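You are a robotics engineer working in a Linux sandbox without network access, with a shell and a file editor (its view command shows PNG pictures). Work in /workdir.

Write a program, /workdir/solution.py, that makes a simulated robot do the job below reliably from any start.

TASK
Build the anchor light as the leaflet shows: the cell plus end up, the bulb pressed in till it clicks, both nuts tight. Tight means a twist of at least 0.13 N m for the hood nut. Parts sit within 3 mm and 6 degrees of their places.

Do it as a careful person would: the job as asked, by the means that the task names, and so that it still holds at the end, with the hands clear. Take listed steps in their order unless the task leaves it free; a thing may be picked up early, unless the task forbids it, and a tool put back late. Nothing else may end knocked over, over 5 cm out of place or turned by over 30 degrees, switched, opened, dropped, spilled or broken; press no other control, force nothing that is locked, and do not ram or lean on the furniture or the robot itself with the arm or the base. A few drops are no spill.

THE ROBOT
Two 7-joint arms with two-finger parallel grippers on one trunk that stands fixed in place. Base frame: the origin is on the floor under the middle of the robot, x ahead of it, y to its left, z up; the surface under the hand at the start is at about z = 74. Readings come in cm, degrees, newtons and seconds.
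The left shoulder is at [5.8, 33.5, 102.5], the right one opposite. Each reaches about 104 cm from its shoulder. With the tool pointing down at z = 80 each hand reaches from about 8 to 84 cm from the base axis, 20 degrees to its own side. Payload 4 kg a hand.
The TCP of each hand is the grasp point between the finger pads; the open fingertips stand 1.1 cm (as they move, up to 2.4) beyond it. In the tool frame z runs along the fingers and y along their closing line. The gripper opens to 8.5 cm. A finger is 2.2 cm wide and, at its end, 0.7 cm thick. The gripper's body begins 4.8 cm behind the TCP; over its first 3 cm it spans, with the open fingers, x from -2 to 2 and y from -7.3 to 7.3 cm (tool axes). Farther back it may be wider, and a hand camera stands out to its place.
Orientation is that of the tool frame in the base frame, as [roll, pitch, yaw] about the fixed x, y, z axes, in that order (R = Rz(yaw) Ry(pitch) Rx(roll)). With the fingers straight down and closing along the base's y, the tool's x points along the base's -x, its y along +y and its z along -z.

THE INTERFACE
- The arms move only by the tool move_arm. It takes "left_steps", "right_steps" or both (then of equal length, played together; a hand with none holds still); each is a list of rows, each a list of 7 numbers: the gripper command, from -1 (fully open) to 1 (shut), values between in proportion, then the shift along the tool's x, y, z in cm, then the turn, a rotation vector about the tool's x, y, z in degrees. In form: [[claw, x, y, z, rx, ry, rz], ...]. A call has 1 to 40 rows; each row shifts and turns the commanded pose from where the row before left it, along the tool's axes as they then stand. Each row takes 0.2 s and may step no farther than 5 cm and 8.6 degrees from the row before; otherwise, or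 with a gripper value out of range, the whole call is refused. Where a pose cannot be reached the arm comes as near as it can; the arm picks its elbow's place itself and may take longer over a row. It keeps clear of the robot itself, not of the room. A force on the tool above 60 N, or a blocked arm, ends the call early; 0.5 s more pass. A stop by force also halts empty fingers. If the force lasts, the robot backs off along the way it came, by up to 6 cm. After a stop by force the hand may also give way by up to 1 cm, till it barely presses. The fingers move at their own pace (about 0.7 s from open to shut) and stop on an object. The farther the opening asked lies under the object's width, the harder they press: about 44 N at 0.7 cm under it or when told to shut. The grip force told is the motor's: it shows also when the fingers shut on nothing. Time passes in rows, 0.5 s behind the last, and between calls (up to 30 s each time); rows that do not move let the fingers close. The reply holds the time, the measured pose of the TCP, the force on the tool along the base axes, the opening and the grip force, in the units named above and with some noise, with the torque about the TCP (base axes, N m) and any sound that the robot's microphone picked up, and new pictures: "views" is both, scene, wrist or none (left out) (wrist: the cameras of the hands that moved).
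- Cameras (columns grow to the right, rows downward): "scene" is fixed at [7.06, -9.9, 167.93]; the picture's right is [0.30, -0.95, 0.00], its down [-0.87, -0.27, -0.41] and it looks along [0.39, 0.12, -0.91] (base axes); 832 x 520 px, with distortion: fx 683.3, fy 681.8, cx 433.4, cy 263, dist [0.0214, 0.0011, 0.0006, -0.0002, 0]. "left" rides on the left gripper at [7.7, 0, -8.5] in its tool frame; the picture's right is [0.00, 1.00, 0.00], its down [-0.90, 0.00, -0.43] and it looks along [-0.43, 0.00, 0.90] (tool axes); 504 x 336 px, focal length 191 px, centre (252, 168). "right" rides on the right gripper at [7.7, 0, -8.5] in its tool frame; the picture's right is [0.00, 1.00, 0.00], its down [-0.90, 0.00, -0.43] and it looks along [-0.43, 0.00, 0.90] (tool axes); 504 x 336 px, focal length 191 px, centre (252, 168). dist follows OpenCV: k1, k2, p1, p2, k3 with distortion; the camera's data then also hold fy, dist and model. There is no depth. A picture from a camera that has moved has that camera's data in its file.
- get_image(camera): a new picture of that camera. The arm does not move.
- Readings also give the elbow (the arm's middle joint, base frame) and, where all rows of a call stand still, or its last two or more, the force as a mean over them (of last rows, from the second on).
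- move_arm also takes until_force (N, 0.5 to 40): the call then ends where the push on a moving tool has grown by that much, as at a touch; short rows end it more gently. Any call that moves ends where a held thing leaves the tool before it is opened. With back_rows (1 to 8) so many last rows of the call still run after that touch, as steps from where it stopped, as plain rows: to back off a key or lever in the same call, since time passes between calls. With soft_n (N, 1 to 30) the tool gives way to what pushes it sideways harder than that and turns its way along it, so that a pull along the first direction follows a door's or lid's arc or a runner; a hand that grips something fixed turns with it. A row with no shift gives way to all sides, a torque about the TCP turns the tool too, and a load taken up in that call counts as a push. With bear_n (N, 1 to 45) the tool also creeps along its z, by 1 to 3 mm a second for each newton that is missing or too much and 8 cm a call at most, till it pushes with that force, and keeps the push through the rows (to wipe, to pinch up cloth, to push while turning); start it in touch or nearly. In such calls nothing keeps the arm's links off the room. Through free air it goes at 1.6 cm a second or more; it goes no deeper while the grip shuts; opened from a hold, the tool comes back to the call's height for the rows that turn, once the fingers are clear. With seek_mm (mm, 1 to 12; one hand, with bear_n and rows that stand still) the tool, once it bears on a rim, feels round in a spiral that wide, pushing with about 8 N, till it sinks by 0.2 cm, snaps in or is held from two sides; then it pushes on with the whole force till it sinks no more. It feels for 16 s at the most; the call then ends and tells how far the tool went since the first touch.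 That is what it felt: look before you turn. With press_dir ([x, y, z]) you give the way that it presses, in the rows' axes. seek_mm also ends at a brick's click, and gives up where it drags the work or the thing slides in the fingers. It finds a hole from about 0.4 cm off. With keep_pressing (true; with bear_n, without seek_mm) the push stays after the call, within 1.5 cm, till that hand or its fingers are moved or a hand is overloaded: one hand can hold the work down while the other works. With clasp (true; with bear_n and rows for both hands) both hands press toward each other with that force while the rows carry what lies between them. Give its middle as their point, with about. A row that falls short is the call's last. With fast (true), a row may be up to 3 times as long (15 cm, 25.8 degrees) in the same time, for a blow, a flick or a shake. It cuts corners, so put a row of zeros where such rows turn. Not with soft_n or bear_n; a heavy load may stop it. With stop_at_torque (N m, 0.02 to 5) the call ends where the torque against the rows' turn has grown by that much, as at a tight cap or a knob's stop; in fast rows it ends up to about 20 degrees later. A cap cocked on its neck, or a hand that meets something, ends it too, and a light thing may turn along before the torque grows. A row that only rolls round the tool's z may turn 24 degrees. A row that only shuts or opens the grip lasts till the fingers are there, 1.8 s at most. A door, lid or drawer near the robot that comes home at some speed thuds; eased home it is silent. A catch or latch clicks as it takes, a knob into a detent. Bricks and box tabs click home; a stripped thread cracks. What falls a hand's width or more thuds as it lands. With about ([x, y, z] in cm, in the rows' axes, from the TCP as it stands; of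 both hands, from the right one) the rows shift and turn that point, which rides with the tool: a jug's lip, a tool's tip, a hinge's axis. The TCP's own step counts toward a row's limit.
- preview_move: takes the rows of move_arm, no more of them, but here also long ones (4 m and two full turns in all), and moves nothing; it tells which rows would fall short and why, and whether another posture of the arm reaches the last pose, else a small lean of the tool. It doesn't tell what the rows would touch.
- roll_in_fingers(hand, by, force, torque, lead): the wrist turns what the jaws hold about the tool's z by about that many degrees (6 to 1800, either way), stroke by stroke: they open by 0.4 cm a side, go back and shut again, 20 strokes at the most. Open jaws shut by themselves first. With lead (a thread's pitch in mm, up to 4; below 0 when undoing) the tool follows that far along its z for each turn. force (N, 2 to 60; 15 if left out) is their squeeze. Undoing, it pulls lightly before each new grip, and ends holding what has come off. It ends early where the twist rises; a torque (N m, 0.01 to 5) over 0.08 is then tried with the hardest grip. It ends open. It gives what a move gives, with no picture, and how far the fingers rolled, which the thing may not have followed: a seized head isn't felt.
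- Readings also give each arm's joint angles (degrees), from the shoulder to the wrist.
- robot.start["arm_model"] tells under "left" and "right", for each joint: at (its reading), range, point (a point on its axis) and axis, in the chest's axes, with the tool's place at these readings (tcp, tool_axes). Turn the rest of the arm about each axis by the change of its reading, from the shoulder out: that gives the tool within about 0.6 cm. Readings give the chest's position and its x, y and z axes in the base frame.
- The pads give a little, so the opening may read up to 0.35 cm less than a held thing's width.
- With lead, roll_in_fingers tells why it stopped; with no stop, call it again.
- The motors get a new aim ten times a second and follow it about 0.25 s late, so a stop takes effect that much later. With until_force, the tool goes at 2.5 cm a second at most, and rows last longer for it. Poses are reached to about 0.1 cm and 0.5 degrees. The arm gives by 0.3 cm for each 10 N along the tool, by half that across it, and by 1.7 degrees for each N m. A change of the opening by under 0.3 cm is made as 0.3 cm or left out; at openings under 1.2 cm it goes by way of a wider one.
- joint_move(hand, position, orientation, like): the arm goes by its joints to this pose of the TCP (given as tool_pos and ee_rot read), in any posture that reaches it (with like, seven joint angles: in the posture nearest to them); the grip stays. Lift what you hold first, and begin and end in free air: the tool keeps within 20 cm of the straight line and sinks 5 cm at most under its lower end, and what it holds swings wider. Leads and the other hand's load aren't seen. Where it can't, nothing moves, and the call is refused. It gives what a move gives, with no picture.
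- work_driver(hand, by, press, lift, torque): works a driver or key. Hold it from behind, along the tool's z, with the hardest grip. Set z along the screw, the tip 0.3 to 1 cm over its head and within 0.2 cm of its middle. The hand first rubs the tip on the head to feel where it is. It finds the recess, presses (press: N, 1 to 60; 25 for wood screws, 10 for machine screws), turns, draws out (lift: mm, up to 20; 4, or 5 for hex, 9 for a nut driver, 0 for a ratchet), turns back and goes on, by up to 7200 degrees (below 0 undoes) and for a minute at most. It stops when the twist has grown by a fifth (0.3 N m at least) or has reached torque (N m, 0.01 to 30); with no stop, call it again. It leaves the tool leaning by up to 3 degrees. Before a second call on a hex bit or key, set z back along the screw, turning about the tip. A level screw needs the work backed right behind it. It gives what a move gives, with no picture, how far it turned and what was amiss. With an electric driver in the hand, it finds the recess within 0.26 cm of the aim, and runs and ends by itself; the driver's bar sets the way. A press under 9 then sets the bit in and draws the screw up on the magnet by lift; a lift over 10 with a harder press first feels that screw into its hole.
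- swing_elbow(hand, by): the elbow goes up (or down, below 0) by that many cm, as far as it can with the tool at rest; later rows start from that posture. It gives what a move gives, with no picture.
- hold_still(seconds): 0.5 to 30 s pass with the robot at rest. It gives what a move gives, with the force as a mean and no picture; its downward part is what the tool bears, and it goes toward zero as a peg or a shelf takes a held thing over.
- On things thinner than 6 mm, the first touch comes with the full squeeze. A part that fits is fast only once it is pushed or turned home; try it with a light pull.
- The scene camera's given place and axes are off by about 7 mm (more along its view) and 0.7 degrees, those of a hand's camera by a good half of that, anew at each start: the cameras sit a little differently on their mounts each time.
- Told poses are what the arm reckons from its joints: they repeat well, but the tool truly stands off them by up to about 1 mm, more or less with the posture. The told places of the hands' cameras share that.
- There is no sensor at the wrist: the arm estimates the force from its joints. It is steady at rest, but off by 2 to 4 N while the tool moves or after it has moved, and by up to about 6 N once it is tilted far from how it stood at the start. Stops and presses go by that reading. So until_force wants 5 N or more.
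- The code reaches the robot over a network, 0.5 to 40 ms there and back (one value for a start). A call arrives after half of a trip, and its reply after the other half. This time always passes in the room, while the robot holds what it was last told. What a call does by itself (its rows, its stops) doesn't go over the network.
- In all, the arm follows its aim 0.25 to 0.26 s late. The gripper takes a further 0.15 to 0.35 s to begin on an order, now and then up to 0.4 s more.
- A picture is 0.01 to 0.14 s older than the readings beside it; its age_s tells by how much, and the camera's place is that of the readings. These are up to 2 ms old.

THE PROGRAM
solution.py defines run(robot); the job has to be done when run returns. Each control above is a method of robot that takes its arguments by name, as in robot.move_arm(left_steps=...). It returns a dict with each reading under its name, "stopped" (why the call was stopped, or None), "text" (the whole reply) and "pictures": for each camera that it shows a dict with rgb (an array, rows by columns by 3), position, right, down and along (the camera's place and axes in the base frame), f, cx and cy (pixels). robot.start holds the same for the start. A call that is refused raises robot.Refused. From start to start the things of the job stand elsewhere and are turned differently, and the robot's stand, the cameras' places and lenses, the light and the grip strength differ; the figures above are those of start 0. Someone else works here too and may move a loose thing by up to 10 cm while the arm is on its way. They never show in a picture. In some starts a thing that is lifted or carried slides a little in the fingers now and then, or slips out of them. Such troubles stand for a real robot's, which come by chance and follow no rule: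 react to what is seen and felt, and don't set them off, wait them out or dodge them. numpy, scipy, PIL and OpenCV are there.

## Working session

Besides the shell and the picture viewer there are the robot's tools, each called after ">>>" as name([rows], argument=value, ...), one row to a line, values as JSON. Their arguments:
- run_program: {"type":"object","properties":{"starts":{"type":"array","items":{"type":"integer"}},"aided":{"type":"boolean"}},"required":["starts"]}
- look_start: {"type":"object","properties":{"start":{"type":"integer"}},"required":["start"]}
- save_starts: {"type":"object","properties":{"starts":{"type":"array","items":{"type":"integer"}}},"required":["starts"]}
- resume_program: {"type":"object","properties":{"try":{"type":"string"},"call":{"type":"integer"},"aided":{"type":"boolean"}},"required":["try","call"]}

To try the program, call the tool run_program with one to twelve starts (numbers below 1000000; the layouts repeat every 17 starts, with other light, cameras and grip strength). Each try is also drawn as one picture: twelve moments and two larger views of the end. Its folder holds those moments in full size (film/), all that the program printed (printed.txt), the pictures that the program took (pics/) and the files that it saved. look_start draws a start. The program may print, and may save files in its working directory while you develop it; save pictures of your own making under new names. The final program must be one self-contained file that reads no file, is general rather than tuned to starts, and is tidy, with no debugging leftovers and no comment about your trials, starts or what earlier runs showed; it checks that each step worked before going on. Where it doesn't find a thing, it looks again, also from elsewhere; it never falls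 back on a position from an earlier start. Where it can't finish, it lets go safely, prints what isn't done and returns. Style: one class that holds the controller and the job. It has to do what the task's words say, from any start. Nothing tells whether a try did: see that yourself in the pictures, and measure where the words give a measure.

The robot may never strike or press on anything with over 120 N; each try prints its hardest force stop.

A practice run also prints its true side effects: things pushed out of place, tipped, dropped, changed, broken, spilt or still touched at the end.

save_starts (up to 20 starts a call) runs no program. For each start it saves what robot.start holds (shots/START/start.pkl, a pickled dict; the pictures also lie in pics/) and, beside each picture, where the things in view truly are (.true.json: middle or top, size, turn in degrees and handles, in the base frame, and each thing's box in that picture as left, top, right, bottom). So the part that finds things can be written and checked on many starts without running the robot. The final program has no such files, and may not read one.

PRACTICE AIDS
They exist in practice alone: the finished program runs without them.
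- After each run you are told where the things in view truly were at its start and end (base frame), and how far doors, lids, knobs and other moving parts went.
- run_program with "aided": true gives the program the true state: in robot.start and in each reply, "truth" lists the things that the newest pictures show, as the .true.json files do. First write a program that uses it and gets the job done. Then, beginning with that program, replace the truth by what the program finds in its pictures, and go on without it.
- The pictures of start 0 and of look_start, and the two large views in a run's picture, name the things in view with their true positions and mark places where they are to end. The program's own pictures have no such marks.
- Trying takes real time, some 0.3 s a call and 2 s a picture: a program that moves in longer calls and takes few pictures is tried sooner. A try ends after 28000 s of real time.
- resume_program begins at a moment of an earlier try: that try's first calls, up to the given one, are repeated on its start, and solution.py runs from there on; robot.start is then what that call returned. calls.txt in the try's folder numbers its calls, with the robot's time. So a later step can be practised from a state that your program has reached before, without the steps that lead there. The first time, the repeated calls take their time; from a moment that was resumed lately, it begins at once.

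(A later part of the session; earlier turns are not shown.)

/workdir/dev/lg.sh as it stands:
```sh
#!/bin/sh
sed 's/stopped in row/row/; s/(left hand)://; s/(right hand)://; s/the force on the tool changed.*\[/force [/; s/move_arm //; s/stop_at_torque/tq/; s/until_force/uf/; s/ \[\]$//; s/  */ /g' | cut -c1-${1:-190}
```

>>> run_program(starts=[52,36,37,39], aided=true)

```text
start 52: the program ran to its end; ended at 766 s after 350 calls; force stops 0; side effects: none; picture: runs/021_start52/film.png
truly, at the start (base frame, cm): blue cell middle [37.3, -1.0, 77.9], turned -167.0 degrees; lamp deck middle [48.0, 13.0, 76.9], turned -158.0 degrees; ribbed lens middle [38.2, -17.6, 78.0], turned -53.0 degrees; lamp hood middle [43.3, -29.2, 75.8], turned -21.0 degrees; yellow bulb middle [47.9, 21.1, 75.8], turned -46.0 degrees; hood nut middle [65.5, -4.8, 75.9], turned 56.0 degrees; hood nut middle [61.6, 6.2, 75.9], turned 60.0 degrees; anchor light base middle [51.5, 0.0, 82.4], turned -90.0 degrees; anchor light kit board middle [51.5, 0.0, 74.8], turned -90.0 degrees; anchor light leaflet middle [79.5, 0.9, 87.3], turned -94.0 degrees
truly, at the end (base frame, cm): lamp deck middle [51.5, 0.1, 81.9], turned 90.0 degrees; ribbed lens middle [51.5, 0.1, 85.2], turned -51.0 degrees; lamp hood middle [51.5, 0.0, 89.6], turned -91.0 degrees; hood nut middle [51.5, -4.0, 89.7], turned 9.0 degrees; hood nut middle [51.5, 4.2, 89.7], turned 89.0 degrees
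The anchor light is built.

start 36: the program ran to its end; ended at 1731 s after 659 calls; force stops 0; side effects: none; picture: runs/021_start36/film.png
truly, at the start (base frame, cm): blue cell middle [27.1, 0.5, 75.6], turned 90.0 degrees; lamp deck middle [32.6, -18.4, 76.9], turned -95.0 degrees; ribbed lens middle [57.0, -40.7, 77.1], turned 157.0 degrees; lamp hood middle [41.4, -41.7, 75.8], turned 50.0 degrees; yellow bulb middle [48.1, 12.8, 75.8], turned -173.0 degrees; hood nut middle [51.3, -21.8, 75.9], turned 178.0 degrees; hood nut middle [47.0, -18.9, 75.9], turned -151.0 degrees; anchor light base middle [46.5, -10.0, 82.4], turned -90.0 degrees; anchor light kit board middle [46.5, -10.0, 74.8], turned -90.0 degrees; anchor light leaflet middle [74.5, -8.8, 87.3], turned -88.0 degrees
truly, at the end (base frame, cm): lamp deck middle [46.4, -10.0, 81.9], turned -90.0 degrees; ribbed lens middle [46.0, -10.1, 85.4], turned -169.0 degrees; lamp hood middle [45.6, -10.2, 89.8], turned 102.0 degrees; yellow bulb middle [46.4, -10.0, 84.5], turned 175.0 degrees; hood nut middle [46.5, -14.2, 89.8], turned 144.0 degrees; hood nut middle [51.0, -25.0, 75.9], turned 107.0 degrees
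Trouble: the cell has been moved.
Trouble: the nut is not in the fingers.
Trouble: no hand can get at the nut.
Trouble: the nut jams on its thread.
Trouble: the nut jams on its thread.
Trouble: the nut jams on its thread.
Trouble: the nut jams on its thread.
Stopping: the nut could not be put in place. Not done: putting in the nut, tightening the nuts.

start 37: the program ran to its end; ended at 417 s after 269 calls; force stops 0; side effects: none; picture: runs/021_start37/film.png
truly, at the start (base frame, cm): blue cell middle [30.9, 14.1, 77.9], turned 142.0 degrees; lamp deck middle [44.1, 17.8, 76.9], turned 50.0 degrees; ribbed lens middle [37.7, -19.3, 78.0], turned -168.0 degrees; lamp hood middle [30.2, 2.2, 76.7], turned -156.0 degrees; yellow bulb middle [28.0, 21.7, 75.8], turned 119.0 degrees; hood nut middle [56.0, -17.6, 75.9], turned 55.0 degrees; hood nut middle [31.4, -30.6, 75.0], turned -84.0 degrees; anchor light base middle [41.5, 0.0, 82.4], turned -90.0 degrees; anchor light kit board middle [41.5, 0.0, 74.8], turned -90.0 degrees; anchor light leaflet middle [69.4, -5.2, 87.3], turned -89.0 degrees
truly, at the end (base frame, cm): lamp deck middle [41.4, 0.1, 81.9], turned 90.0 degrees; ribbed lens middle [37.7, -19.3, 78.0], turned -168.0 degrees; lamp hood middle [30.2, 2.2, 76.7], turned -156.0 degrees; yellow bulb middle [41.4, 0.1, 84.5], turned 179.0 degrees; hood nut middle [56.0, -17.6, 75.9], turned 55.0 degrees; hood nut middle [31.4, -30.6, 75.0], turned -84.0 degrees
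Stopping: the lens is not to be found. Not done: putting in the lens, putting in the hood, putting in the nut, putting in the nut, tightening the nuts.

start 39: the program ran to its end; ended at 919 s after 411 calls; force stops 0; side effects: none; picture: runs/021_start39/film.png
truly, at the start (base frame, cm): blue cell middle [33.8, 15.3, 77.9], turned -174.0 degrees; lamp deck middle [30.2, 25.6, 76.6], turned 98.0 degrees; ribbed lens middle [37.0, -5.4, 78.0], turned 71.0 degrees; lamp hood middle [50.3, -8.6, 76.7], turned 103.0 degrees; yellow bulb middle [44.5, 32.4, 74.9], turned -61.0 degrees; hood nut middle [54.7, 11.8, 75.9], turned 15.0 degrees; hood nut middle [52.9, 2.9, 75.9], turned 119.0 degrees; anchor light base middle [46.5, 5.0, 82.4], turned -90.0 degrees; anchor light kit board middle [46.5, 5.0, 74.8], turned -90.0 degrees; anchor light leaflet middle [74.2, 11.2, 87.3], turned -86.0 degrees
truly, at the end (base frame, cm): lamp deck middle [46.4, 5.0, 81.9], turned 89.0 degrees; ribbed lens middle [46.5, 4.9, 85.2], turned 67.0 degrees; lamp hood middle [46.5, 5.0, 89.6], turned 89.0 degrees; hood nut middle [46.5, 9.1, 89.7], turned -24.0 degrees; hood nut middle [46.4, 0.9, 89.7], turned -69.0 degrees
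Trouble: the right arm stopped: stopped in row 5 (right hand): the held thing left the tool; the commanded pose is now the measured one.
The anchor light is built.
```

```bash
cd /workdir; cat runs/021_start36/log.txt | dev/lg.sh 190 | grep -v "^ gap" | sed -n '/confirm hood/,$p' | head -150
```

```text
 confirm hood v44 0.66 err [0.08 0.02 0.06] tilt 0/0 yaw 0.2
 confirm hood v44 0.46 err [0.08 0.02 0.06] tilt 0/0 yaw 0.2
 search nut r13 v46 0.81 [ 51.37 -21.83 75.9 ] tilt 0 err [ 0.07 -0.03 0. ] tilt 0/0 1.3s
PLAN nut right seats=True [ 51.37 -21.83 78.15] lean 0 yaw -186 cost 0.1 open 4.2 -> [ 46.6 -14.09 92.61] lean 0 yaw -45 cost 3.0 open 3.2 6.1s t=434.6
 settle nut v47 0.63 [ 51.4 -21.82 75.89] err [ 0.1 -0.02 -0.01] tilt 0/0
 lower 0.03 [ 0.08 -0.01]
 fit/watch nut v48 0.51 moved [-0.02 0. -0.02] [ 0. 0.98 -0.03] err [ 0.08 -0.02 -0.1 ] tilt 1/0
 fit/seat base v48 0.45 moved [ 0.02 0.02 -0.02] [-0.06 0.07 -0.36] err [0.1 0.05 0.01] tilt 0/0 yaw -0.2
 {'uf': 7} right [ 46.52 -14.01 92.48] F [-0.4, 2.7, 2.9] Tz 0.2 g 2.08 t 464.7 | row 9 force
 lower 0.68 [ 0.02 -0.04]
 {'tq': 0.37} right [ 46.55 -14.02 92.53] F [-1.4, -0.8, 2.8] Tz -0.05 g 2.08 t 478.8 | 
 {'tq': 0.37} right [ 46.64 -14.08 92.36] F [-1.2, -1.6, 0.9] Tz -0.11 g 2.08 t 496.9 | 
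 {'tq': 0.37} right [ 46.6 -14.05 92.48] F [-1.4, 0.4, -0.5] Tz -0.08 g 2.08 t 515.4 | 
 {'tq': 0.37} right [ 46.59 -14.05 92.29] F [1.8, 1.9, 0.0] Tz -0.03 g 2.08 t 534.7 | 
 {'tq': 0.37} right [ 46.61 -14.04 92.17] F [-0.3, 3.3, 0.1] Tz 0.01 g 2.08 t 551.2 | 
 {'tq': 0.37} right [ 46.64 -14.06 92.17] F [1.5, 3.1, -0.1] Tz 0.09 g 2.08 t 565.5 | 
 confirm nut v49 0.61 err [0. 0.05 0.09] tilt 0/0
 confirm nut v49 0.38 err [0. 0.05 0.09] tilt 0/0
 search nut r13 v51 0.80 [ 47.14 -18.9 75.91] tilt 0 err [ 0.14 -0. 0.01] tilt 0/0 1.0s
PLAN nut right seats=True [ 47.14 -18.9 78.16] lean 0 yaw -219 cost 13.5 open 4.2 -> [46.63 -5.85 92.59] lean 0 yaw -45 cost 3.1 open 3.2 6.1s t=581.0
 settle nut v52 0.58 [ 47.07 -18.81 75.9 ] err [ 0.07 0.09 -0. ] tilt 0/0
 lower -0.08 [-0.09 -0. ]
 fit/watch nut v53 0.46 moved [0.01 0.01 0.17] [0.01 0.85 0.01] err [ 0.16 -0.07 -0.21] tilt 1/0
 fit/seat base v53 0.47 moved [-0.05 -0.39 0. ] [-0.08 0.03 -0.09] err [ 0.05 -0.04 -0.28] tilt 0/2 yaw -2.3
 {'uf': 7} right [46.65 -6.32 93.1 ] F [0.7, 1.2, 0.9] Tz 0.26 g 2.04 t 616.5 | row 7 force
 lower 1.23 [ 0.03 -0.05]
 {'uf': 9} right [46.6 -6.29 93.1 ] F [1.0, 1.8, 0.4] Tz 0.02 g 2.04 t 617.7 | row 4 force
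 lower 1.23 [-0.02 -0.02]
 {'bear_n': 12, 'seek_mm': 3} right [46.69 -5.98 92.46] F [-0.5, 3.5, 1.0] Tz 0.14 g 2.04 t 622.7 | row 6 it sank and bears again, or is held from two
 {'uf': 7} right [46.69 -5.98 92.46] F [-0.6, 3.4, 1.1] Tz 0.16 g 2.04 t 623.9 | row 3 force
 lower 1.40 [0. 0.]
 fit/watch nut v54 0.37 moved [-0.01 0.01 -0. ] [0.01 0.68 0. ] err [ 0.17 -0.08 -0.17] tilt 1/2
 {'tq': 0.37} right [46.69 -6.04 92.5 ] F [3.5, 3.7, 0.7] Tz -0.22 g 1.95 t 638.9 | 
 {'tq': 0.37} right [46.5 -6.1 92.48] F [0.9, 4.0, -0.7] Tz -0.06 g 1.91 t 641.1 | row 5 the torque grew by the amount asked; the com
 {'tq': 0.37} right [46.57 -6.15 92.42] F [0.2, 2.7, -0.8] Tz 0.0 g 2.08 t 648.3 | row 4 the torque grew by the amount asked; the com
 {} right [46.47 -6.54 92.44] F [1.6, 2.6, 2.6] Tz 0.01 g 1.24 t 682.1 | ['heard: thud']
TROUBLE RuntimeError: the nut is not in the fingers 682.1
 search nut r13 v56 0.48 [ 51.91 -10.09 75.92] tilt 90 err [ 0.21 -0.19 0.02] tilt 90/94 0.7s
 search nut r13 v58 0.50 [ 51.8 -10.05 75.93] tilt 90 err [ 0.1 -0.15 0.03] tilt 90/94 1.3s
TROUBLE RuntimeError: no hand can get at the nut 722.3
 search nut r13 v60 0.52 [ 51.79 -10.01 75.93] tilt 90 err [ 0.09 -0.11 0.03] tilt 90/94 1.0s
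PLAN nut right seats=False [ 53.17 -10.18 77.71] lean 35 yaw -7 cost 12.8 open 4.2 -> [ 55.63 -23.35 77.69] lean 35 yaw -90 cost 2.3 open 3.2 1.3s t=738.4
 settle nut v61 0.46 [51.83 -9.91 75.95] err [ 0.13 -0.01 0.05] tilt 90/94
 lower -0.10 [ 0.01 -0.03]
 fit/watch nut v62 0.37 moved [ 0.05 -0. -0.04] [-0. 0.71 0.17] err [ 0.02 -0.06 0.03] tilt 91/94
 {'uf': 6} right [ 55.66 -23.35 77.64] F [-0.4, -0.1, 1.2] Tz 0.11 g 1.91 t 772.0 | row 12 force
 lower 0.49 [0.04 0. ]
 search nut r13 v64 0.54 [ 55.55 -22.06 75.91] tilt 90 err [-0.05 -0.26 0.01] tilt 90/90 0.8s
PLAN nut right seats=False [ 55.67 -22.65 77.76] lean 0 yaw -78 cost 0.4 open 4.2 -> [ 50.61 -25.26 77.77] lean 0 yaw -150 cost 0.1 open 3.2 3.9s t=783.3
 settle nut v65 0.52 [ 55.6 -22.22 75.91] err [-0. -0.42 0.01] tilt 90/90
 lower -0.05 [-0.02 0.04]
 fit/watch nut v66 0.25 moved [ 0.02 -0.02 -0.02] [-0.01 0.04 -0.63] err [-0.35 -0.25 0.05] tilt 90/90
 {'uf': 6} right [ 50.65 -25.3 77.75] F [1.0, 1.2, 1.5] Tz 0.13 g 1.95 t 807.6 | row 13 force
 lower 0.45 [ 0.02 -0.05]
 search nut r13 v68 0.56 [ 51.56 -24.98 75.91] tilt 90 err [ 0.06 -0.28 0.01] tilt 90/90 0.9s
PLAN nut right seats=False [ 50.97 -25.09 77.76] lean 0 yaw -169 cost 0.1 open 4.2 -> [46.12 4.74 77.77] lean 0 yaw -150 cost 0.4 open 3.2 3.7s t=816.9
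 settle nut v69 0.50 [ 51.44 -25.01 75.91] err [-0.06 -0.31 0.01] tilt 90/90
 lower -0.01 [-0.01 -0.05]
 fit/watch nut v70 0.11 moved [0.04 0.01 0.08] [-0.01 0.04 0.43] err [ 0. 0.02 -0.02] tilt 90/91
 lower 0.34 [-0.09 0.03]
 search nut r13 v72 0.60 [46.56 5.17 75.93] tilt 90 err [0.06 0.07 0.03] tilt 90/90 1.0s
PLAN nut left seats=False [45.09 4.35 77.56] lean 45 yaw 29 cost 4.0 open 4.2 -> [ 49.53 -24.68 77.6 ] lean 45 yaw 170 cost 2.7 open 3.2 4.0s t=865.0
 settle nut v73 0.53 [46.5 5.2 75.9] err [-0. 0.1 0. ] tilt 90/90
 lower 0.02 [-0.01 -0.11]
 fit/watch nut v74 0.72 moved [-0.05 0. 0.05] [-0. 0.77 0.11] err [-0.07 0.05 -0.06] tilt 1/0
 lower 0.32 [ 0.03 -0.12]
 search nut r13 v76 0.81 [ 51.32 -25.2 75.91] tilt 0 err [ 0.12 -0.1 0.01] tilt 0/0 1.2s
PLAN nut right seats=True [ 51.32 -25.19 78.16] lean 0 yaw -141 cost 0.0 open 4.2 -> [46.59 -6.23 92.59] lean 0 yaw -45 cost 3.1 open 3.2 4.7s t=917.9
 settle nut v77 0.69 [ 51.29 -25.2 75.91] err [ 0.09 -0.1 0.01] tilt 0/0
 lower -0.04 [0.06 0.04]
 fit/watch nut v78 0.39 moved [-0. 0. 0.05] [ 0. 0.65 -0.01] err [ 0.16 -0.06 -0.09] tilt 0/1
 fit/seat base v78 0.48 moved [0.03 0.14 0. ] [-0.01 0.02 0.14] err [ 0.08 -0.2 -0.18] tilt 0/2 yaw -0.1
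 {'uf': 7} right [46.54 -6.01 93.16] F [1.2, 1.0, 1.2] Tz 0.11 g 1.95 t 944.6 | row 7 force
 lower 1.37 [-0. 0.]
 {'uf': 9} right [46.55 -5.97 93.16] F [0.7, 2.2, 1.4] Tz 0.23 g 1.95 t 945.9 | row 4 force
 lower 1.37 [0.01 0.04]
 {'bear_n': 12, 'seek_mm': 3} right [46.54 -5.58 92.51] F [2.8, 3.9, 1.1] Tz 0.09 g 1.91 t 951.2 | row 6 it sank and bears again, or is held from two
 {'uf': 7} right [46.54 -5.59 92.51] F [2.0, 3.5, 1.2] Tz 0.05 g 1.91 t 952.5 | row 3 force
 lower 1.40 [ 0. -0.01]
 fit/watch nut v79 0.38 moved [-0.01 0.01 0.03] [ 0.01 0.48 -0.06] err [ 0.11 -0.08 -0.07] tilt 1/2
 {'tq': 0.37} right [46.7 -6.01 92.54] F [3.4, 4.4, -0.6] Tz 0.28 g 1.91 t 967.1 | 
 {'tq': 0.37} right [46.7 -6.06 92.49] F [5.4, 4.1, 0.7] Tz -0.07 g 1.91 t 979.8 | 
 {'tq': 0.37} right [46.61 -6.02 92.32] F [4.5, 4.9, 0.9] Tz 0.06 g 1.91 t 996.0 | 
 {'tq': 0.37} right [46.58 -5.98 92.36] F [2.1, 5.6, 1.1] Tz 0.06 g 1.95 t 1010.0 | 
 {'tq': 0.37} right [46.63 -6.14 92.37] F [1.7, 1.4, -1.8] Tz 0.22 g 1.99 t 1011.8 | row 4 the torque grew by the amount asked; the com
 {'tq': 0.37} right [46.7 -6.05 92.28] F [2.8, 0.3, 0.1] Tz 0.15 g 2.04 t 1017.3 | row 3 the torque grew by the amount asked; the com
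TROUBLE RuntimeError: the nut jams on its thread 1115.6
 fit/watch nut v80 0.52 moved [ 0.03 0.01 -0.02] [ 0. 0.19 -0.01] err [-0.18 -0.26 -0.35] tilt 0/1
 lower -0.01 [-0.06 -0.01]
 search nut r13 v82 0.81 [ 51.31 -24.77 75.92] tilt 0 err [ 0.11 -0.07 0.02] tilt 0/0 1.2s
PLAN nut right seats=True [ 51.31 -24.77 78.17] lean 0 yaw -138 cost 0.0 open 4.2 -> [46.61 -6.09 92.59] lean 0 yaw -45 cost 3.1 open 3.2 4.7s t=1143.1
 settle nut v83 0.69 [ 51.3 -24.74 75.91] err [ 0.1 -0.04 0.01] tilt 0/0
 lower -0.03 [0.06 0.05]
 fit/watch nut v84 0.41 moved [-0.01 0.01 0.04] [ 0. 0.68 -0.03] err [ 0.1 0.02 -0.06] tilt 1/0
 fit/seat base v84 0.52 moved [-0.1 0.16 0.01] [ 0.02 -0. -0.07] err [ 0.08 -0.04 0.02] tilt 0/0 yaw -0.2
 {'uf': 7} right [46.47 -5.86 92.52] F [0.7, 1.5, 0.3] Tz 0.08 g 1.95 t 1170.0 | row 9 force
 lower 0.72 [ 0.04 -0.01]
 {'tq': 0.37} right [46.52 -5.9 92.52] F [0.2, 0.2, 0.9] Tz -0.02 g 1.95 t 1182.9 | 
 {'tq': 0.37} right [46.51 -5.91 92.49] F [1.3, 1.6, 0.8] Tz -0.03 g 1.95 t 1196.4 | 
 {'tq': 0.37} right [46.54 -5.92 92.38] F [1.5, 2.5, 0.7] Tz -0.09 g 1.95 t 1210.5 | 
 {'tq': 0.37} right [46.51 -5.91 92.34] F [0.7, 1.6, 0.9] Tz 0.19 g 1.95 t 1218.2 | row 18 the torque grew by the amount asked; the co
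 {'tq': 0.37} right [46.58 -5.92 92.31] F [2.8, 0.1, 0.2] Tz -0.12 g 1.99 t 1226.5 | row 4 the torque grew by the amount asked; the com
TROUBLE RuntimeError: the nut jams on its thread 1313.1
 fit/watch nut v85 0.49 moved [0.01 0. 0.16] [ 0. 0.37 -0.02] err [ 0.11 -0.08 -0.02] tilt 0/1
 {'uf': 6} right [ 51.21 -24.92 78.26] F [1.8, 2.2, 1.2] Tz 0.11 g 1.91 t 1328.4 | row 13 force
 lower 0.33 [-0.01 -0.05]
 search nut r13 v87 0.80 [ 51.15 -25.02 75.93] tilt 0 err [ 0.15 -0.02 0.03] tilt 0/0 1.1s
PLAN nut right seats=True [ 51.15 -25.02 78.17] lean 0 yaw -140 cost 0.0 open 4.2 -> [46.51 -5.92 92.59] lean 0 yaw -45 cost 3.1 open 3.2 4.0s t=1341.3
 settle nut v88 0.68 [ 51.14 -25. 75.92] err [0.14 0. 0.02] tilt 0/0
 lower -0.04 [-0.03 -0.05]
 fit/watch nut v89 0.40 moved [-0.02 0.01 0.04] [0. 0.78 0. ] err [0.07 0.02 0.04] tilt 1/0
 fit/seat base v89 0.50 moved [-0.03 0.02 0.01] [ 0.04 0.02 -0.1 ] err [ 0.05 -0.02 0.03] tilt 0/0 yaw -0.3
 {'uf': 7} right [46.52 -5.93 92.56] F [1.7, -0.3, 3.6] Tz 0.4 g 1.95 t 1368.3 | row 9 force
 lower 0.75 [ 0.03 -0. ]
 {'tq': 0.37} right [46.55 -5.98 92.57] F [1.9, 1.3, 0.0] Tz 0.14 g 1.91 t 1381.6 | 
 {'tq': 0.37} right [46.51 -5.87 92.48] F [0.7, 0.6, 1.3] Tz 0.03 g 1.91 t 1394.3 | 
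 {'tq': 0.37} right [46.48 -5.91 92.37] F [1.7, 2.5, 1.6] Tz 0.08 g 1.91 t 1407.3 | 
 {'tq': 0.37} right [46.41 -5.84 92.33] F [3.4, 1.0, 1.2] Tz -0.05 g 2.75 t 1413.7 | row 19 the torque grew by the amount asked; the co
 {'tq': 0.37} right [46.48 -5.88 92.34] F [1.7, 2.9, 1.5] Tz 0.05 g 1.95 t 1421.1 | row 4 the torque grew by the amount asked; the com
TROUBLE RuntimeError: the nut jams on its thread 1508.6
 fit/watch nut v90 0.47 moved [-0.01 0. 0.05] [-0. 0.44 -0. ] err [ 0.17 -0. 0.03] tilt 1/1
 {'uf': 6} right [ 51.22 -24.93 78.3 ] F [2.5, 0.9, 0.2] Tz 0.07 g 1.91 t 1523.6 | row 12 force
 lower 0.49 [0.07 0. ]
 search nut r13 v92 0.81 [ 51.19 -25.07 75.92] tilt 0 err [ 0.09 -0.07 0.02] tilt 0/0 1.1s
PLAN nut right seats=True [ 51.19 -25.07 78.17] lean 0 yaw -135 cost 0.0 open 4.2 -> [46.5 -5.92 92.61] lean 0 yaw -45 cost 3.1 open 3.2 5.0s t=1536.4
 settle nut v93 0.69 [ 51.17 -25.05 75.91] err [ 0.07 -0.05 0.01] tilt 0/0
 lower 0.05 [-0.1 0.05]
 fit/watch nut v94 0.40 moved [-0.02 0. -0.03] [-0. 0.94 0. ] err [ 0.08 0.04 -0.07] tilt 1/1
 fit/seat base v94 0.53 moved [-0.03 -0.01 0. ] [ 0.01 0.01 -0.08] err [ 0.02 -0.03 0.04] tilt 0/0 yaw -0.4
 {'uf': 7} right [46.5 -5.9 92.55] F [1.1, 3.7, -1.3] Tz 0.22 g 1.95 t 1563.6 | row 9 force
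 lower 0.72 [0.04 0.02]
 {'tq': 0.37} right [46.49 -5.91 92.54] F [4.6, 3.4, -0.6] Tz 0.14 g 1.95 t 1576.4 | 
 {'tq': 0.37} right [46.48 -5.93 92.43] F [4.5, 3.8, 1.1] Tz 0.03 g 1.95 t 1589.5 | 
 {'tq': 0.37} right [46.46 -5.93 92.43] F [3.5, 1.8, 1.0] Tz -0.09 g 1.91 t 1602.5 | 
 {'tq': 0.37} right [46.44 -5.97 92.41] F [2.2, 2.5, 1.4] Tz 0.23 g 1.95 t 1610.4 | row 18 the torque grew by the amount asked; the co
 {'tq': 0.37} right [46.46 -5.93 92.32] F [1.0, 2.3, -0.2] Tz 0.12 g 2.04 t 1618.1 | row 4 the torque grew by the amount asked; the com
TROUBLE RuntimeError: the nut jams on its thread 1704.6
 fit/watch nut v95 0.47 moved [0.01 0.01 0.08] [ 0.01 0.43 -0. ] err [0.12 0.04 0.05] tilt 1/1
 {'uf': 6} right [ 51.14 -24.95 78.29] F [3.1, 1.5, 2.3] Tz 0.3 g 1.91 t 1719.9 | row 12 force
 lower 0.43 [-0.01 -0.01]
TROUBLE NoneType: None 1725.2
END 1730.8 [496]
```

```bash
cd /workdir && cat runs/021_start37/log.txt | dev/lg.sh 190 | grep -E "search|TROUBLE|PLAN|END"; echo ======; cat runs/021_start39/log.txt | dev/lg.sh 190 | grep -E "search|TROUBLE|PLAN|END|TWIST|state|seek|heard|watch"; echo =====; cat runs/021_start52/log.txt | dev/lg.sh 190 | grep -E "TROUBLE|PLAN|END|TWIST|state|seek|heard|watch"
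```

```text
 search deck r48 v10 0.79 [44.12 17.8 76.89] tilt 0 err [ 0.02 -0. -0.01] tilt 0/0 yaw 1.2 7.1s
 search hood r48 v10 0.66 [30.23 2.21 76.66] tilt 0 err [ 0.03 0.01 -0.04] tilt 0/0 yaw -0.2 3.0s
 search lens r48 v10 0.00 [41.46 -0.01 78.01] tilt 0 err [ 3.76 19.29 0.01] tilt 0/0 5.6s
 search cell r48 v10 0.70 [30.95 14.07 77.91] tilt 0 err [ 0.05 -0.03 0.01] tilt 0/0 3.8s
 search bulb r48 v10 0.62 [28.03 21.66 75.85] tilt 90 err [ 0.03 -0.04 0.05] tilt 90/90 2.7s
 search nut r48 v10 0.62 [ 56.01 -17.58 75.89] tilt 0 err [ 0.01 0.02 -0.01] tilt 0/0 5.5s
 search nut r48 v10 0.60 [ 31.39 -30.63 74.99] tilt 0 err [-0.01 -0.03 -0.01] tilt 0/0 5.1s
 search cell r13 v12 0.75 [30.9 14.12 77.89] tilt 0 err [ 0. 0.02 -0.01] tilt 0/0 1.2s
PLAN cell right seats=True [30.91 14.13 81.9 ] lean 0 yaw -112 cost 0.4 open 5.5 -> [41.5 -0. 82.51] lean 0 yaw -100 cost 9.1 open 4.5 8.9s t=97.1
 search deck r13 v17 0.80 [44.14 17.81 76.86] tilt 0 err [ 0.04 0.01 -0.04] tilt 0/0 yaw 0.1 1.7s
PLAN deck left seats=True [44.14 17.8 79.92] lean 0 yaw 70 cost 0.4 open 4.6 -> [41.48 0.1 85.03] lean 0 yaw 110 cost 0.3 open 3.6 4.5s t=141.6
 search bulb r13 v22 0.60 [27.88 21.54 75.85] tilt 90 err [-0.02 -0.06 0.05] tilt 90/90 0.8s
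PLAN bulb right seats=True [28.71 20.09 77.66] lean 35 yaw -60 cost 3.8 open 4.1 -> [39.72 0.27 86.29] lean 55 yaw -10 cost 7.7 open 3.1 5.1s t=203.4
 search lens r48 v35 0.00 [41.46 -0.01 78.01] tilt 0 err [ 3.76 19.29 0.01] tilt 0/0 3.4s
 search lens r48 v45 0.00 [41.46 -0.01 78.01] tilt 0 err [ 3.76 19.29 0.01] tilt 0/0 3.7s
 search lens r48 v55 0.00 [41.46 -0.01 78.01] tilt 0 err [ 3.76 19.29 0.01] tilt 0/0 1.6s
TROUBLE NoneType: None 407.8
END 417.3 [164]
======
 search deck r48 v10 0.69 [30.17 25.57 76.6 ] tilt 13 err [-0.03 -0.03 0. ] tilt 13/13 yaw 0.6 7.9s
 search hood r48 v10 0.70 [50.36 -8.58 76.72] tilt 0 err [0.06 0.02 0.02] tilt 0/0 yaw -0.3 4.6s
 search lens r48 v10 0.70 [37.02 -5.38 78.06] tilt 0 err [0.02 0.02 0.06] tilt 0/0 8.8s
 search cell r48 v10 0.67 [33.85 15.28 77.92] tilt 0 err [ 0.05 -0.02 0.02] tilt 0/0 3.1s
 search bulb r48 v10 0.46 [44.45 32.42 74.95] tilt 90 err [-0.05 0.02 0.05] tilt 90/90 2.7s
 search nut r48 v10 0.74 [54.73 11.81 75.93] tilt 0 err [0.03 0.01 0.03] tilt 0/0 4.0s
 search nut r48 v10 0.70 [52.93 2.94 75.93] tilt 0 err [0.03 0.04 0.03] tilt 0/0 2.1s
 search cell r13 v12 0.75 [33.87 15.31 77.85] tilt 0 err [ 0.07 0.01 -0.05] tilt 0/0 1.1s
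PLAN cell left seats=True [33.88 15.32 81.86] lean 0 yaw 120 cost 0.7 open 5.5 -> [46.55 5.01 82.53] lean 0 yaw 100 cost 9.1 open 4.5 7.1s t=90.5
 fit/watch cell v14 0.62 moved [ 0. 0. -0.05] [-0.05 0.07 0.02] err [-0.01 -0.02 -0.03] tilt 0/0
 search deck r13 v17 0.72 [30.18 25.61 76.48] tilt 13 err [-0.02 0.01 -0.12] tilt 13/13 yaw 0.1 2.3s
PLAN deck right seats=True [29.5 25.61 79.47] lean 13 yaw -92 cost 1.2 open 4.6 -> [46.5 4.91 85.04] lean 0 yaw -100 cost 0.7 open 3.6 6.0s t=152.0
 fit/watch deck v19 0.70 moved [ 0.03 -0.01 0.06] [ 0.03 -0.94 -0.18] err [ 0.02 -0.01 0.04] tilt 1/1 yaw -0.7
 search bulb r13 v22 0.54 [44.41 32.42 74.94] tilt 90 err [-0.09 0.02 0.04] tilt 90/90 0.8s
PLAN bulb left seats=True [43.74 33.95 76.75] lean 35 yaw 114 cost 5.0 open 4.1 -> [44.83 4.69 86.3 ] lean 55 yaw 10 cost 8.0 open 3.1 1.6s t=197.7
 fit/watch bulb v24 0.41 moved [-0.04 0.01 0.04] [-0.01 0.23 0.09] err [ 0.07 -0. 0.05] tilt 0/1
 {'bear_n': 30} left [46.49 4.8 89.17] F [-4.8, 1.5, 29.8] Tz 0.06 g 0.0 t 247.5 | ['heard: snap']
 search lens r13 v27 0.67 [37.01 -5.39 77.93] tilt 0 err [ 0.01 0.01 -0.07] tilt 0/0 1.0s
PLAN lens left seats=True [37.02 -5.38 81.25] lean 0 yaw 122 cost 0.1 open 7.7 -> [46.41 4.99 88.54] lean 0 yaw 120 cost 0.3 open 6.7 7.4s t=272.2
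 fit/watch lens v29 0.64 moved [ 0.03 -0.01 -0.07] [ 0.07 -0.08 -0.08] err [-0.05 0.05 -0.01] tilt 0/1
 search hood r13 v32 0.76 [50.37 -8.58 76.66] tilt 0 err [ 0.07 0.02 -0.04] tilt 0/0 yaw -0.3 1.4s
PLAN hood right seats=True [50.37 -8.58 79.49] lean 0 yaw -127 cost 0.2 open 5.1 -> [46.51 4.98 92.46] lean 0 yaw -140 cost 1.3 open 4.1 4.7s t=314.4
 fit/watch hood v34 0.64 moved [ 0. -0.02 0.03] [ 0.04 -0.2 -0.18] err [ 0.09 -0.01 0.01] tilt 0/0 yaw 0.2
 search nut r13 v37 0.75 [54.69 11.82 75.91] tilt 0 err [-0.01 0.02 0.01] tilt 0/0 0.9s
PLAN nut left seats=True [54.69 11.82 78.15] lean 0 yaw 169 cost 0.8 open 4.2 -> [46.53 9.08 92.57] lean 0 yaw 135 cost 2.2 open 3.2 6.1s t=358.5
 fit/watch nut v39 0.37 moved [ 0.01 -0. 0.16] [-0. 0.8 -0.01] err [-0.14 0.05 -0.13] tilt 1/1
 search nut r13 v42 0.77 [52.87 2.87 75.92] tilt 0 err [-0.03 -0.03 0.02] tilt 0/0 1.0s
PLAN nut right seats=False [53.85 2.46 78.2 ] lean 20 yaw -203 cost 3.1 open 4.2 -> [50.12 -9.48 78.19] lean 20 yaw -30 cost 0.9 open 3.2 12.4s t=504.4
 fit/watch nut v44 0.55 moved [ 0.02 -0.01 0.06] [0.01 0.72 0.13] err [ 0.08 0.01 -0.07] tilt 1/1
 search nut r13 v46 0.81 [ 51.05 -10.05 75.91] tilt 0 err [ 0.05 -0.05 0.01] tilt 0/0 1.2s
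PLAN nut right seats=True [ 51.05 -10.05 78.16] lean 0 yaw -134 cost 0.1 open 4.2 -> [46.53 0.89 92.58] lean 0 yaw -45 cost 3.5 open 3.2 5.7s t=558.0
TROUBLE RuntimeError: the right arm stopped: row 5 the held thing left the tool; the commanded pose is now the measured one 574.3
 search nut r13 v49 0.82 [51.33 -9.85 75.91] tilt 0 err [ 0.03 -0.05 0.01] tilt 0/0 1.0s
PLAN nut right seats=True [51.33 -9.84 78.16] lean 0 yaw -129 cost 0.2 open 4.2 -> [46.53 0.89 92.58] lean 0 yaw -45 cost 3.5 open 3.2 5.1s t=584.3
 fit/watch nut v51 0.51 moved [-0.01 -0.01 -0.02] [ 0. 1.04 -0.01] err [ 0.05 0.05 -0.02] tilt 1/1
 TWIST 140 774.7
 state hood [46.5, 4.9, 89.6] y89 t1 ; nut [46.5, 9.1, 89.8] y68 t0 ; nut [46.4, 0.9, 89.7] y-71 t0 ; base [46.5, 5.0, 82.4] y-91 t0
 TWIST 4 838.8
 state hood [46.5, 5.0, 89.6] y89 t0 ; nut [46.5, 9.1, 89.7] y-24 t0 ; nut [46.4, 0.9, 89.7] y-69 t0 ; base [46.4, 5.0, 82.4] y-91 t0
 TWIST 149 886.0
 state hood [46.5, 5.0, 89.6] y89 t0 ; nut [46.5, 9.1, 89.7] y-24 t0 ; nut [46.4, 0.9, 89.7] y-69 t0 ; base [46.4, 5.0, 82.4] y-91 t0
 TWIST 5 908.8
 state hood [46.5, 5.0, 89.6] y89 t0 ; nut [46.5, 9.1, 89.7] y-24 t0 ; nut [46.4, 0.9, 89.7] y-69 t0 ; base [46.4, 5.0, 82.4] y-91 t0
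TROUBLE NoneType: None 912.5
END 918.6 [317]
=====
PLAN cell right seats=True [37.31 -1. 81.9 ] lean 0 yaw -124 cost 0.0 open 5.5 -> [51.52 0.01 82.54] lean 0 yaw -100 cost 9.7 open 4.5 6.5s t=94.4
 fit/watch cell v14 0.63 moved [ 0.02 -0. -0.04] [0.06 0.01 0.03] err [-0.01 0.06 0.07] tilt 0/1
PLAN deck left seats=True [48.03 12.98 79.96] lean 0 yaw 192 cost 0.2 open 4.6 -> [51.5 0.08 85.06] lean 0 yaw 80 cost 0.9 open 3.6 4.8s t=138.1
 fit/watch deck v19 0.61 moved [-0. 0.01 0.08] [-0.03 -0.45 -0.01] err [ 0.05 -0.02 -0.02] tilt 1/0 yaw 0.2
PLAN bulb left seats=False [47.34 20.58 77.49] lean 0 yaw 224 cost 2.0 open 6.9 -> [50.99 18.31 77.48] lean 0 yaw 150 cost 0.1 open 5.9 5.6s t=188.4
 fit/watch bulb v24 0.69 moved [-0.01 -0.01 0.09] [-0.01 -0.03 -0.61] err [0.02 0.02 0. ] tilt 90/90
PLAN bulb left seats=True [52.57 19.75 77.53] lean 45 yaw 238 cost 3.6 open 4.1 -> [49.83 -0.03 86.62] lean 45 yaw 180 cost 6.8 open 3.1 2.9s t=222.7
 fit/watch bulb v28 0.46 moved [-0.01 0. -0.02] [-0. -0.83 0.12] err [-0.05 -0.05 0.07] tilt 1/1
 {'bear_n': 30} left [51.57 -0.22 89.25] F [-9.0, 7.8, 30.8] Tz 0.09 g 0.0 t 274.9 | ['heard: snap']
PLAN lens right seats=True [ 38.2 -17.6 81.32] lean 0 yaw -124 cost 0.4 open 7.7 -> [51.48 -0.1 88.6 ] lean 0 yaw -120 cost 1.0 open 6.7 5.3s t=289.7
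 fit/watch lens v33 0.76 moved [ 0. -0.02 0.03] [-0.03 0.17 -0.06] err [ 0.03 -0.07 0.05] tilt 0/1
PLAN hood right seats=True [ 43.26 -29.21 78.61] lean 0 yaw -101 cost 0.5 open 5.1 -> [51.55 -0.02 92.52] lean 0 yaw -170 cost 1.4 open 4.1 3.5s t=330.4
 fit/watch hood v38 0.62 moved [0.05 0.01 0.01] [-0.04 0.2 -0.36] err [ 0.01 0.03 -0.07] tilt 0/1 yaw -0.1
PLAN nut left seats=True [61.6 6.22 78.16] lean 0 yaw 130 cost 1.3 open 4.2 -> [51.49 4.09 92.63] lean 0 yaw 135 cost 2.9 open 3.2 5.1s t=374.7
 fit/watch nut v43 0.41 moved [ 0. 0. -0.02] [ 0. 0.9 -0.01] err [ 0.01 -0.02 0.03] tilt 1/0
PLAN nut right seats=True [65.53 -4.85 78.16] lean 0 yaw -91 cost 4.8 open 3.1 -> [51.6 -4.13 92.63] lean 0 yaw -45 cost 3.8 open 3.2 5.5s t=502.3
 fit/watch nut v48 0.50 moved [-0.02 -0.01 0.05] [0.01 0.82 0.01] err [ 0. -0.04 -0.08] tilt 1/1
 TWIST 18 669.6
 state hood [51.5, 0.0, 89.6] y-90 t1 ; nut [51.5, -4.1, 89.7] y5 t0 ; nut [51.5, 4.2, 89.8] y-111 t0 ; base [51.5, 0.1, 82.4] y-90 t0
 TWIST 23 727.7
 state hood [51.5, 0.0, 89.6] y-91 t0 ; nut [51.5, -4.0, 89.7] y9 t0 ; nut [51.5, 4.2, 89.7] y89 t0 ; base [51.5, 0.1, 82.4] y-90 t0
 TWIST 15 755.3
 state hood [51.5, 0.0, 89.6] y-91 t0 ; nut [51.5, -4.0, 89.7] y9 t0 ; nut [51.5, 4.2, 89.7] y89 t0 ; base [51.5, 0.1, 82.4] y-90 t0
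TROUBLE NoneType: None 759.3
END 765.9 [263]
```

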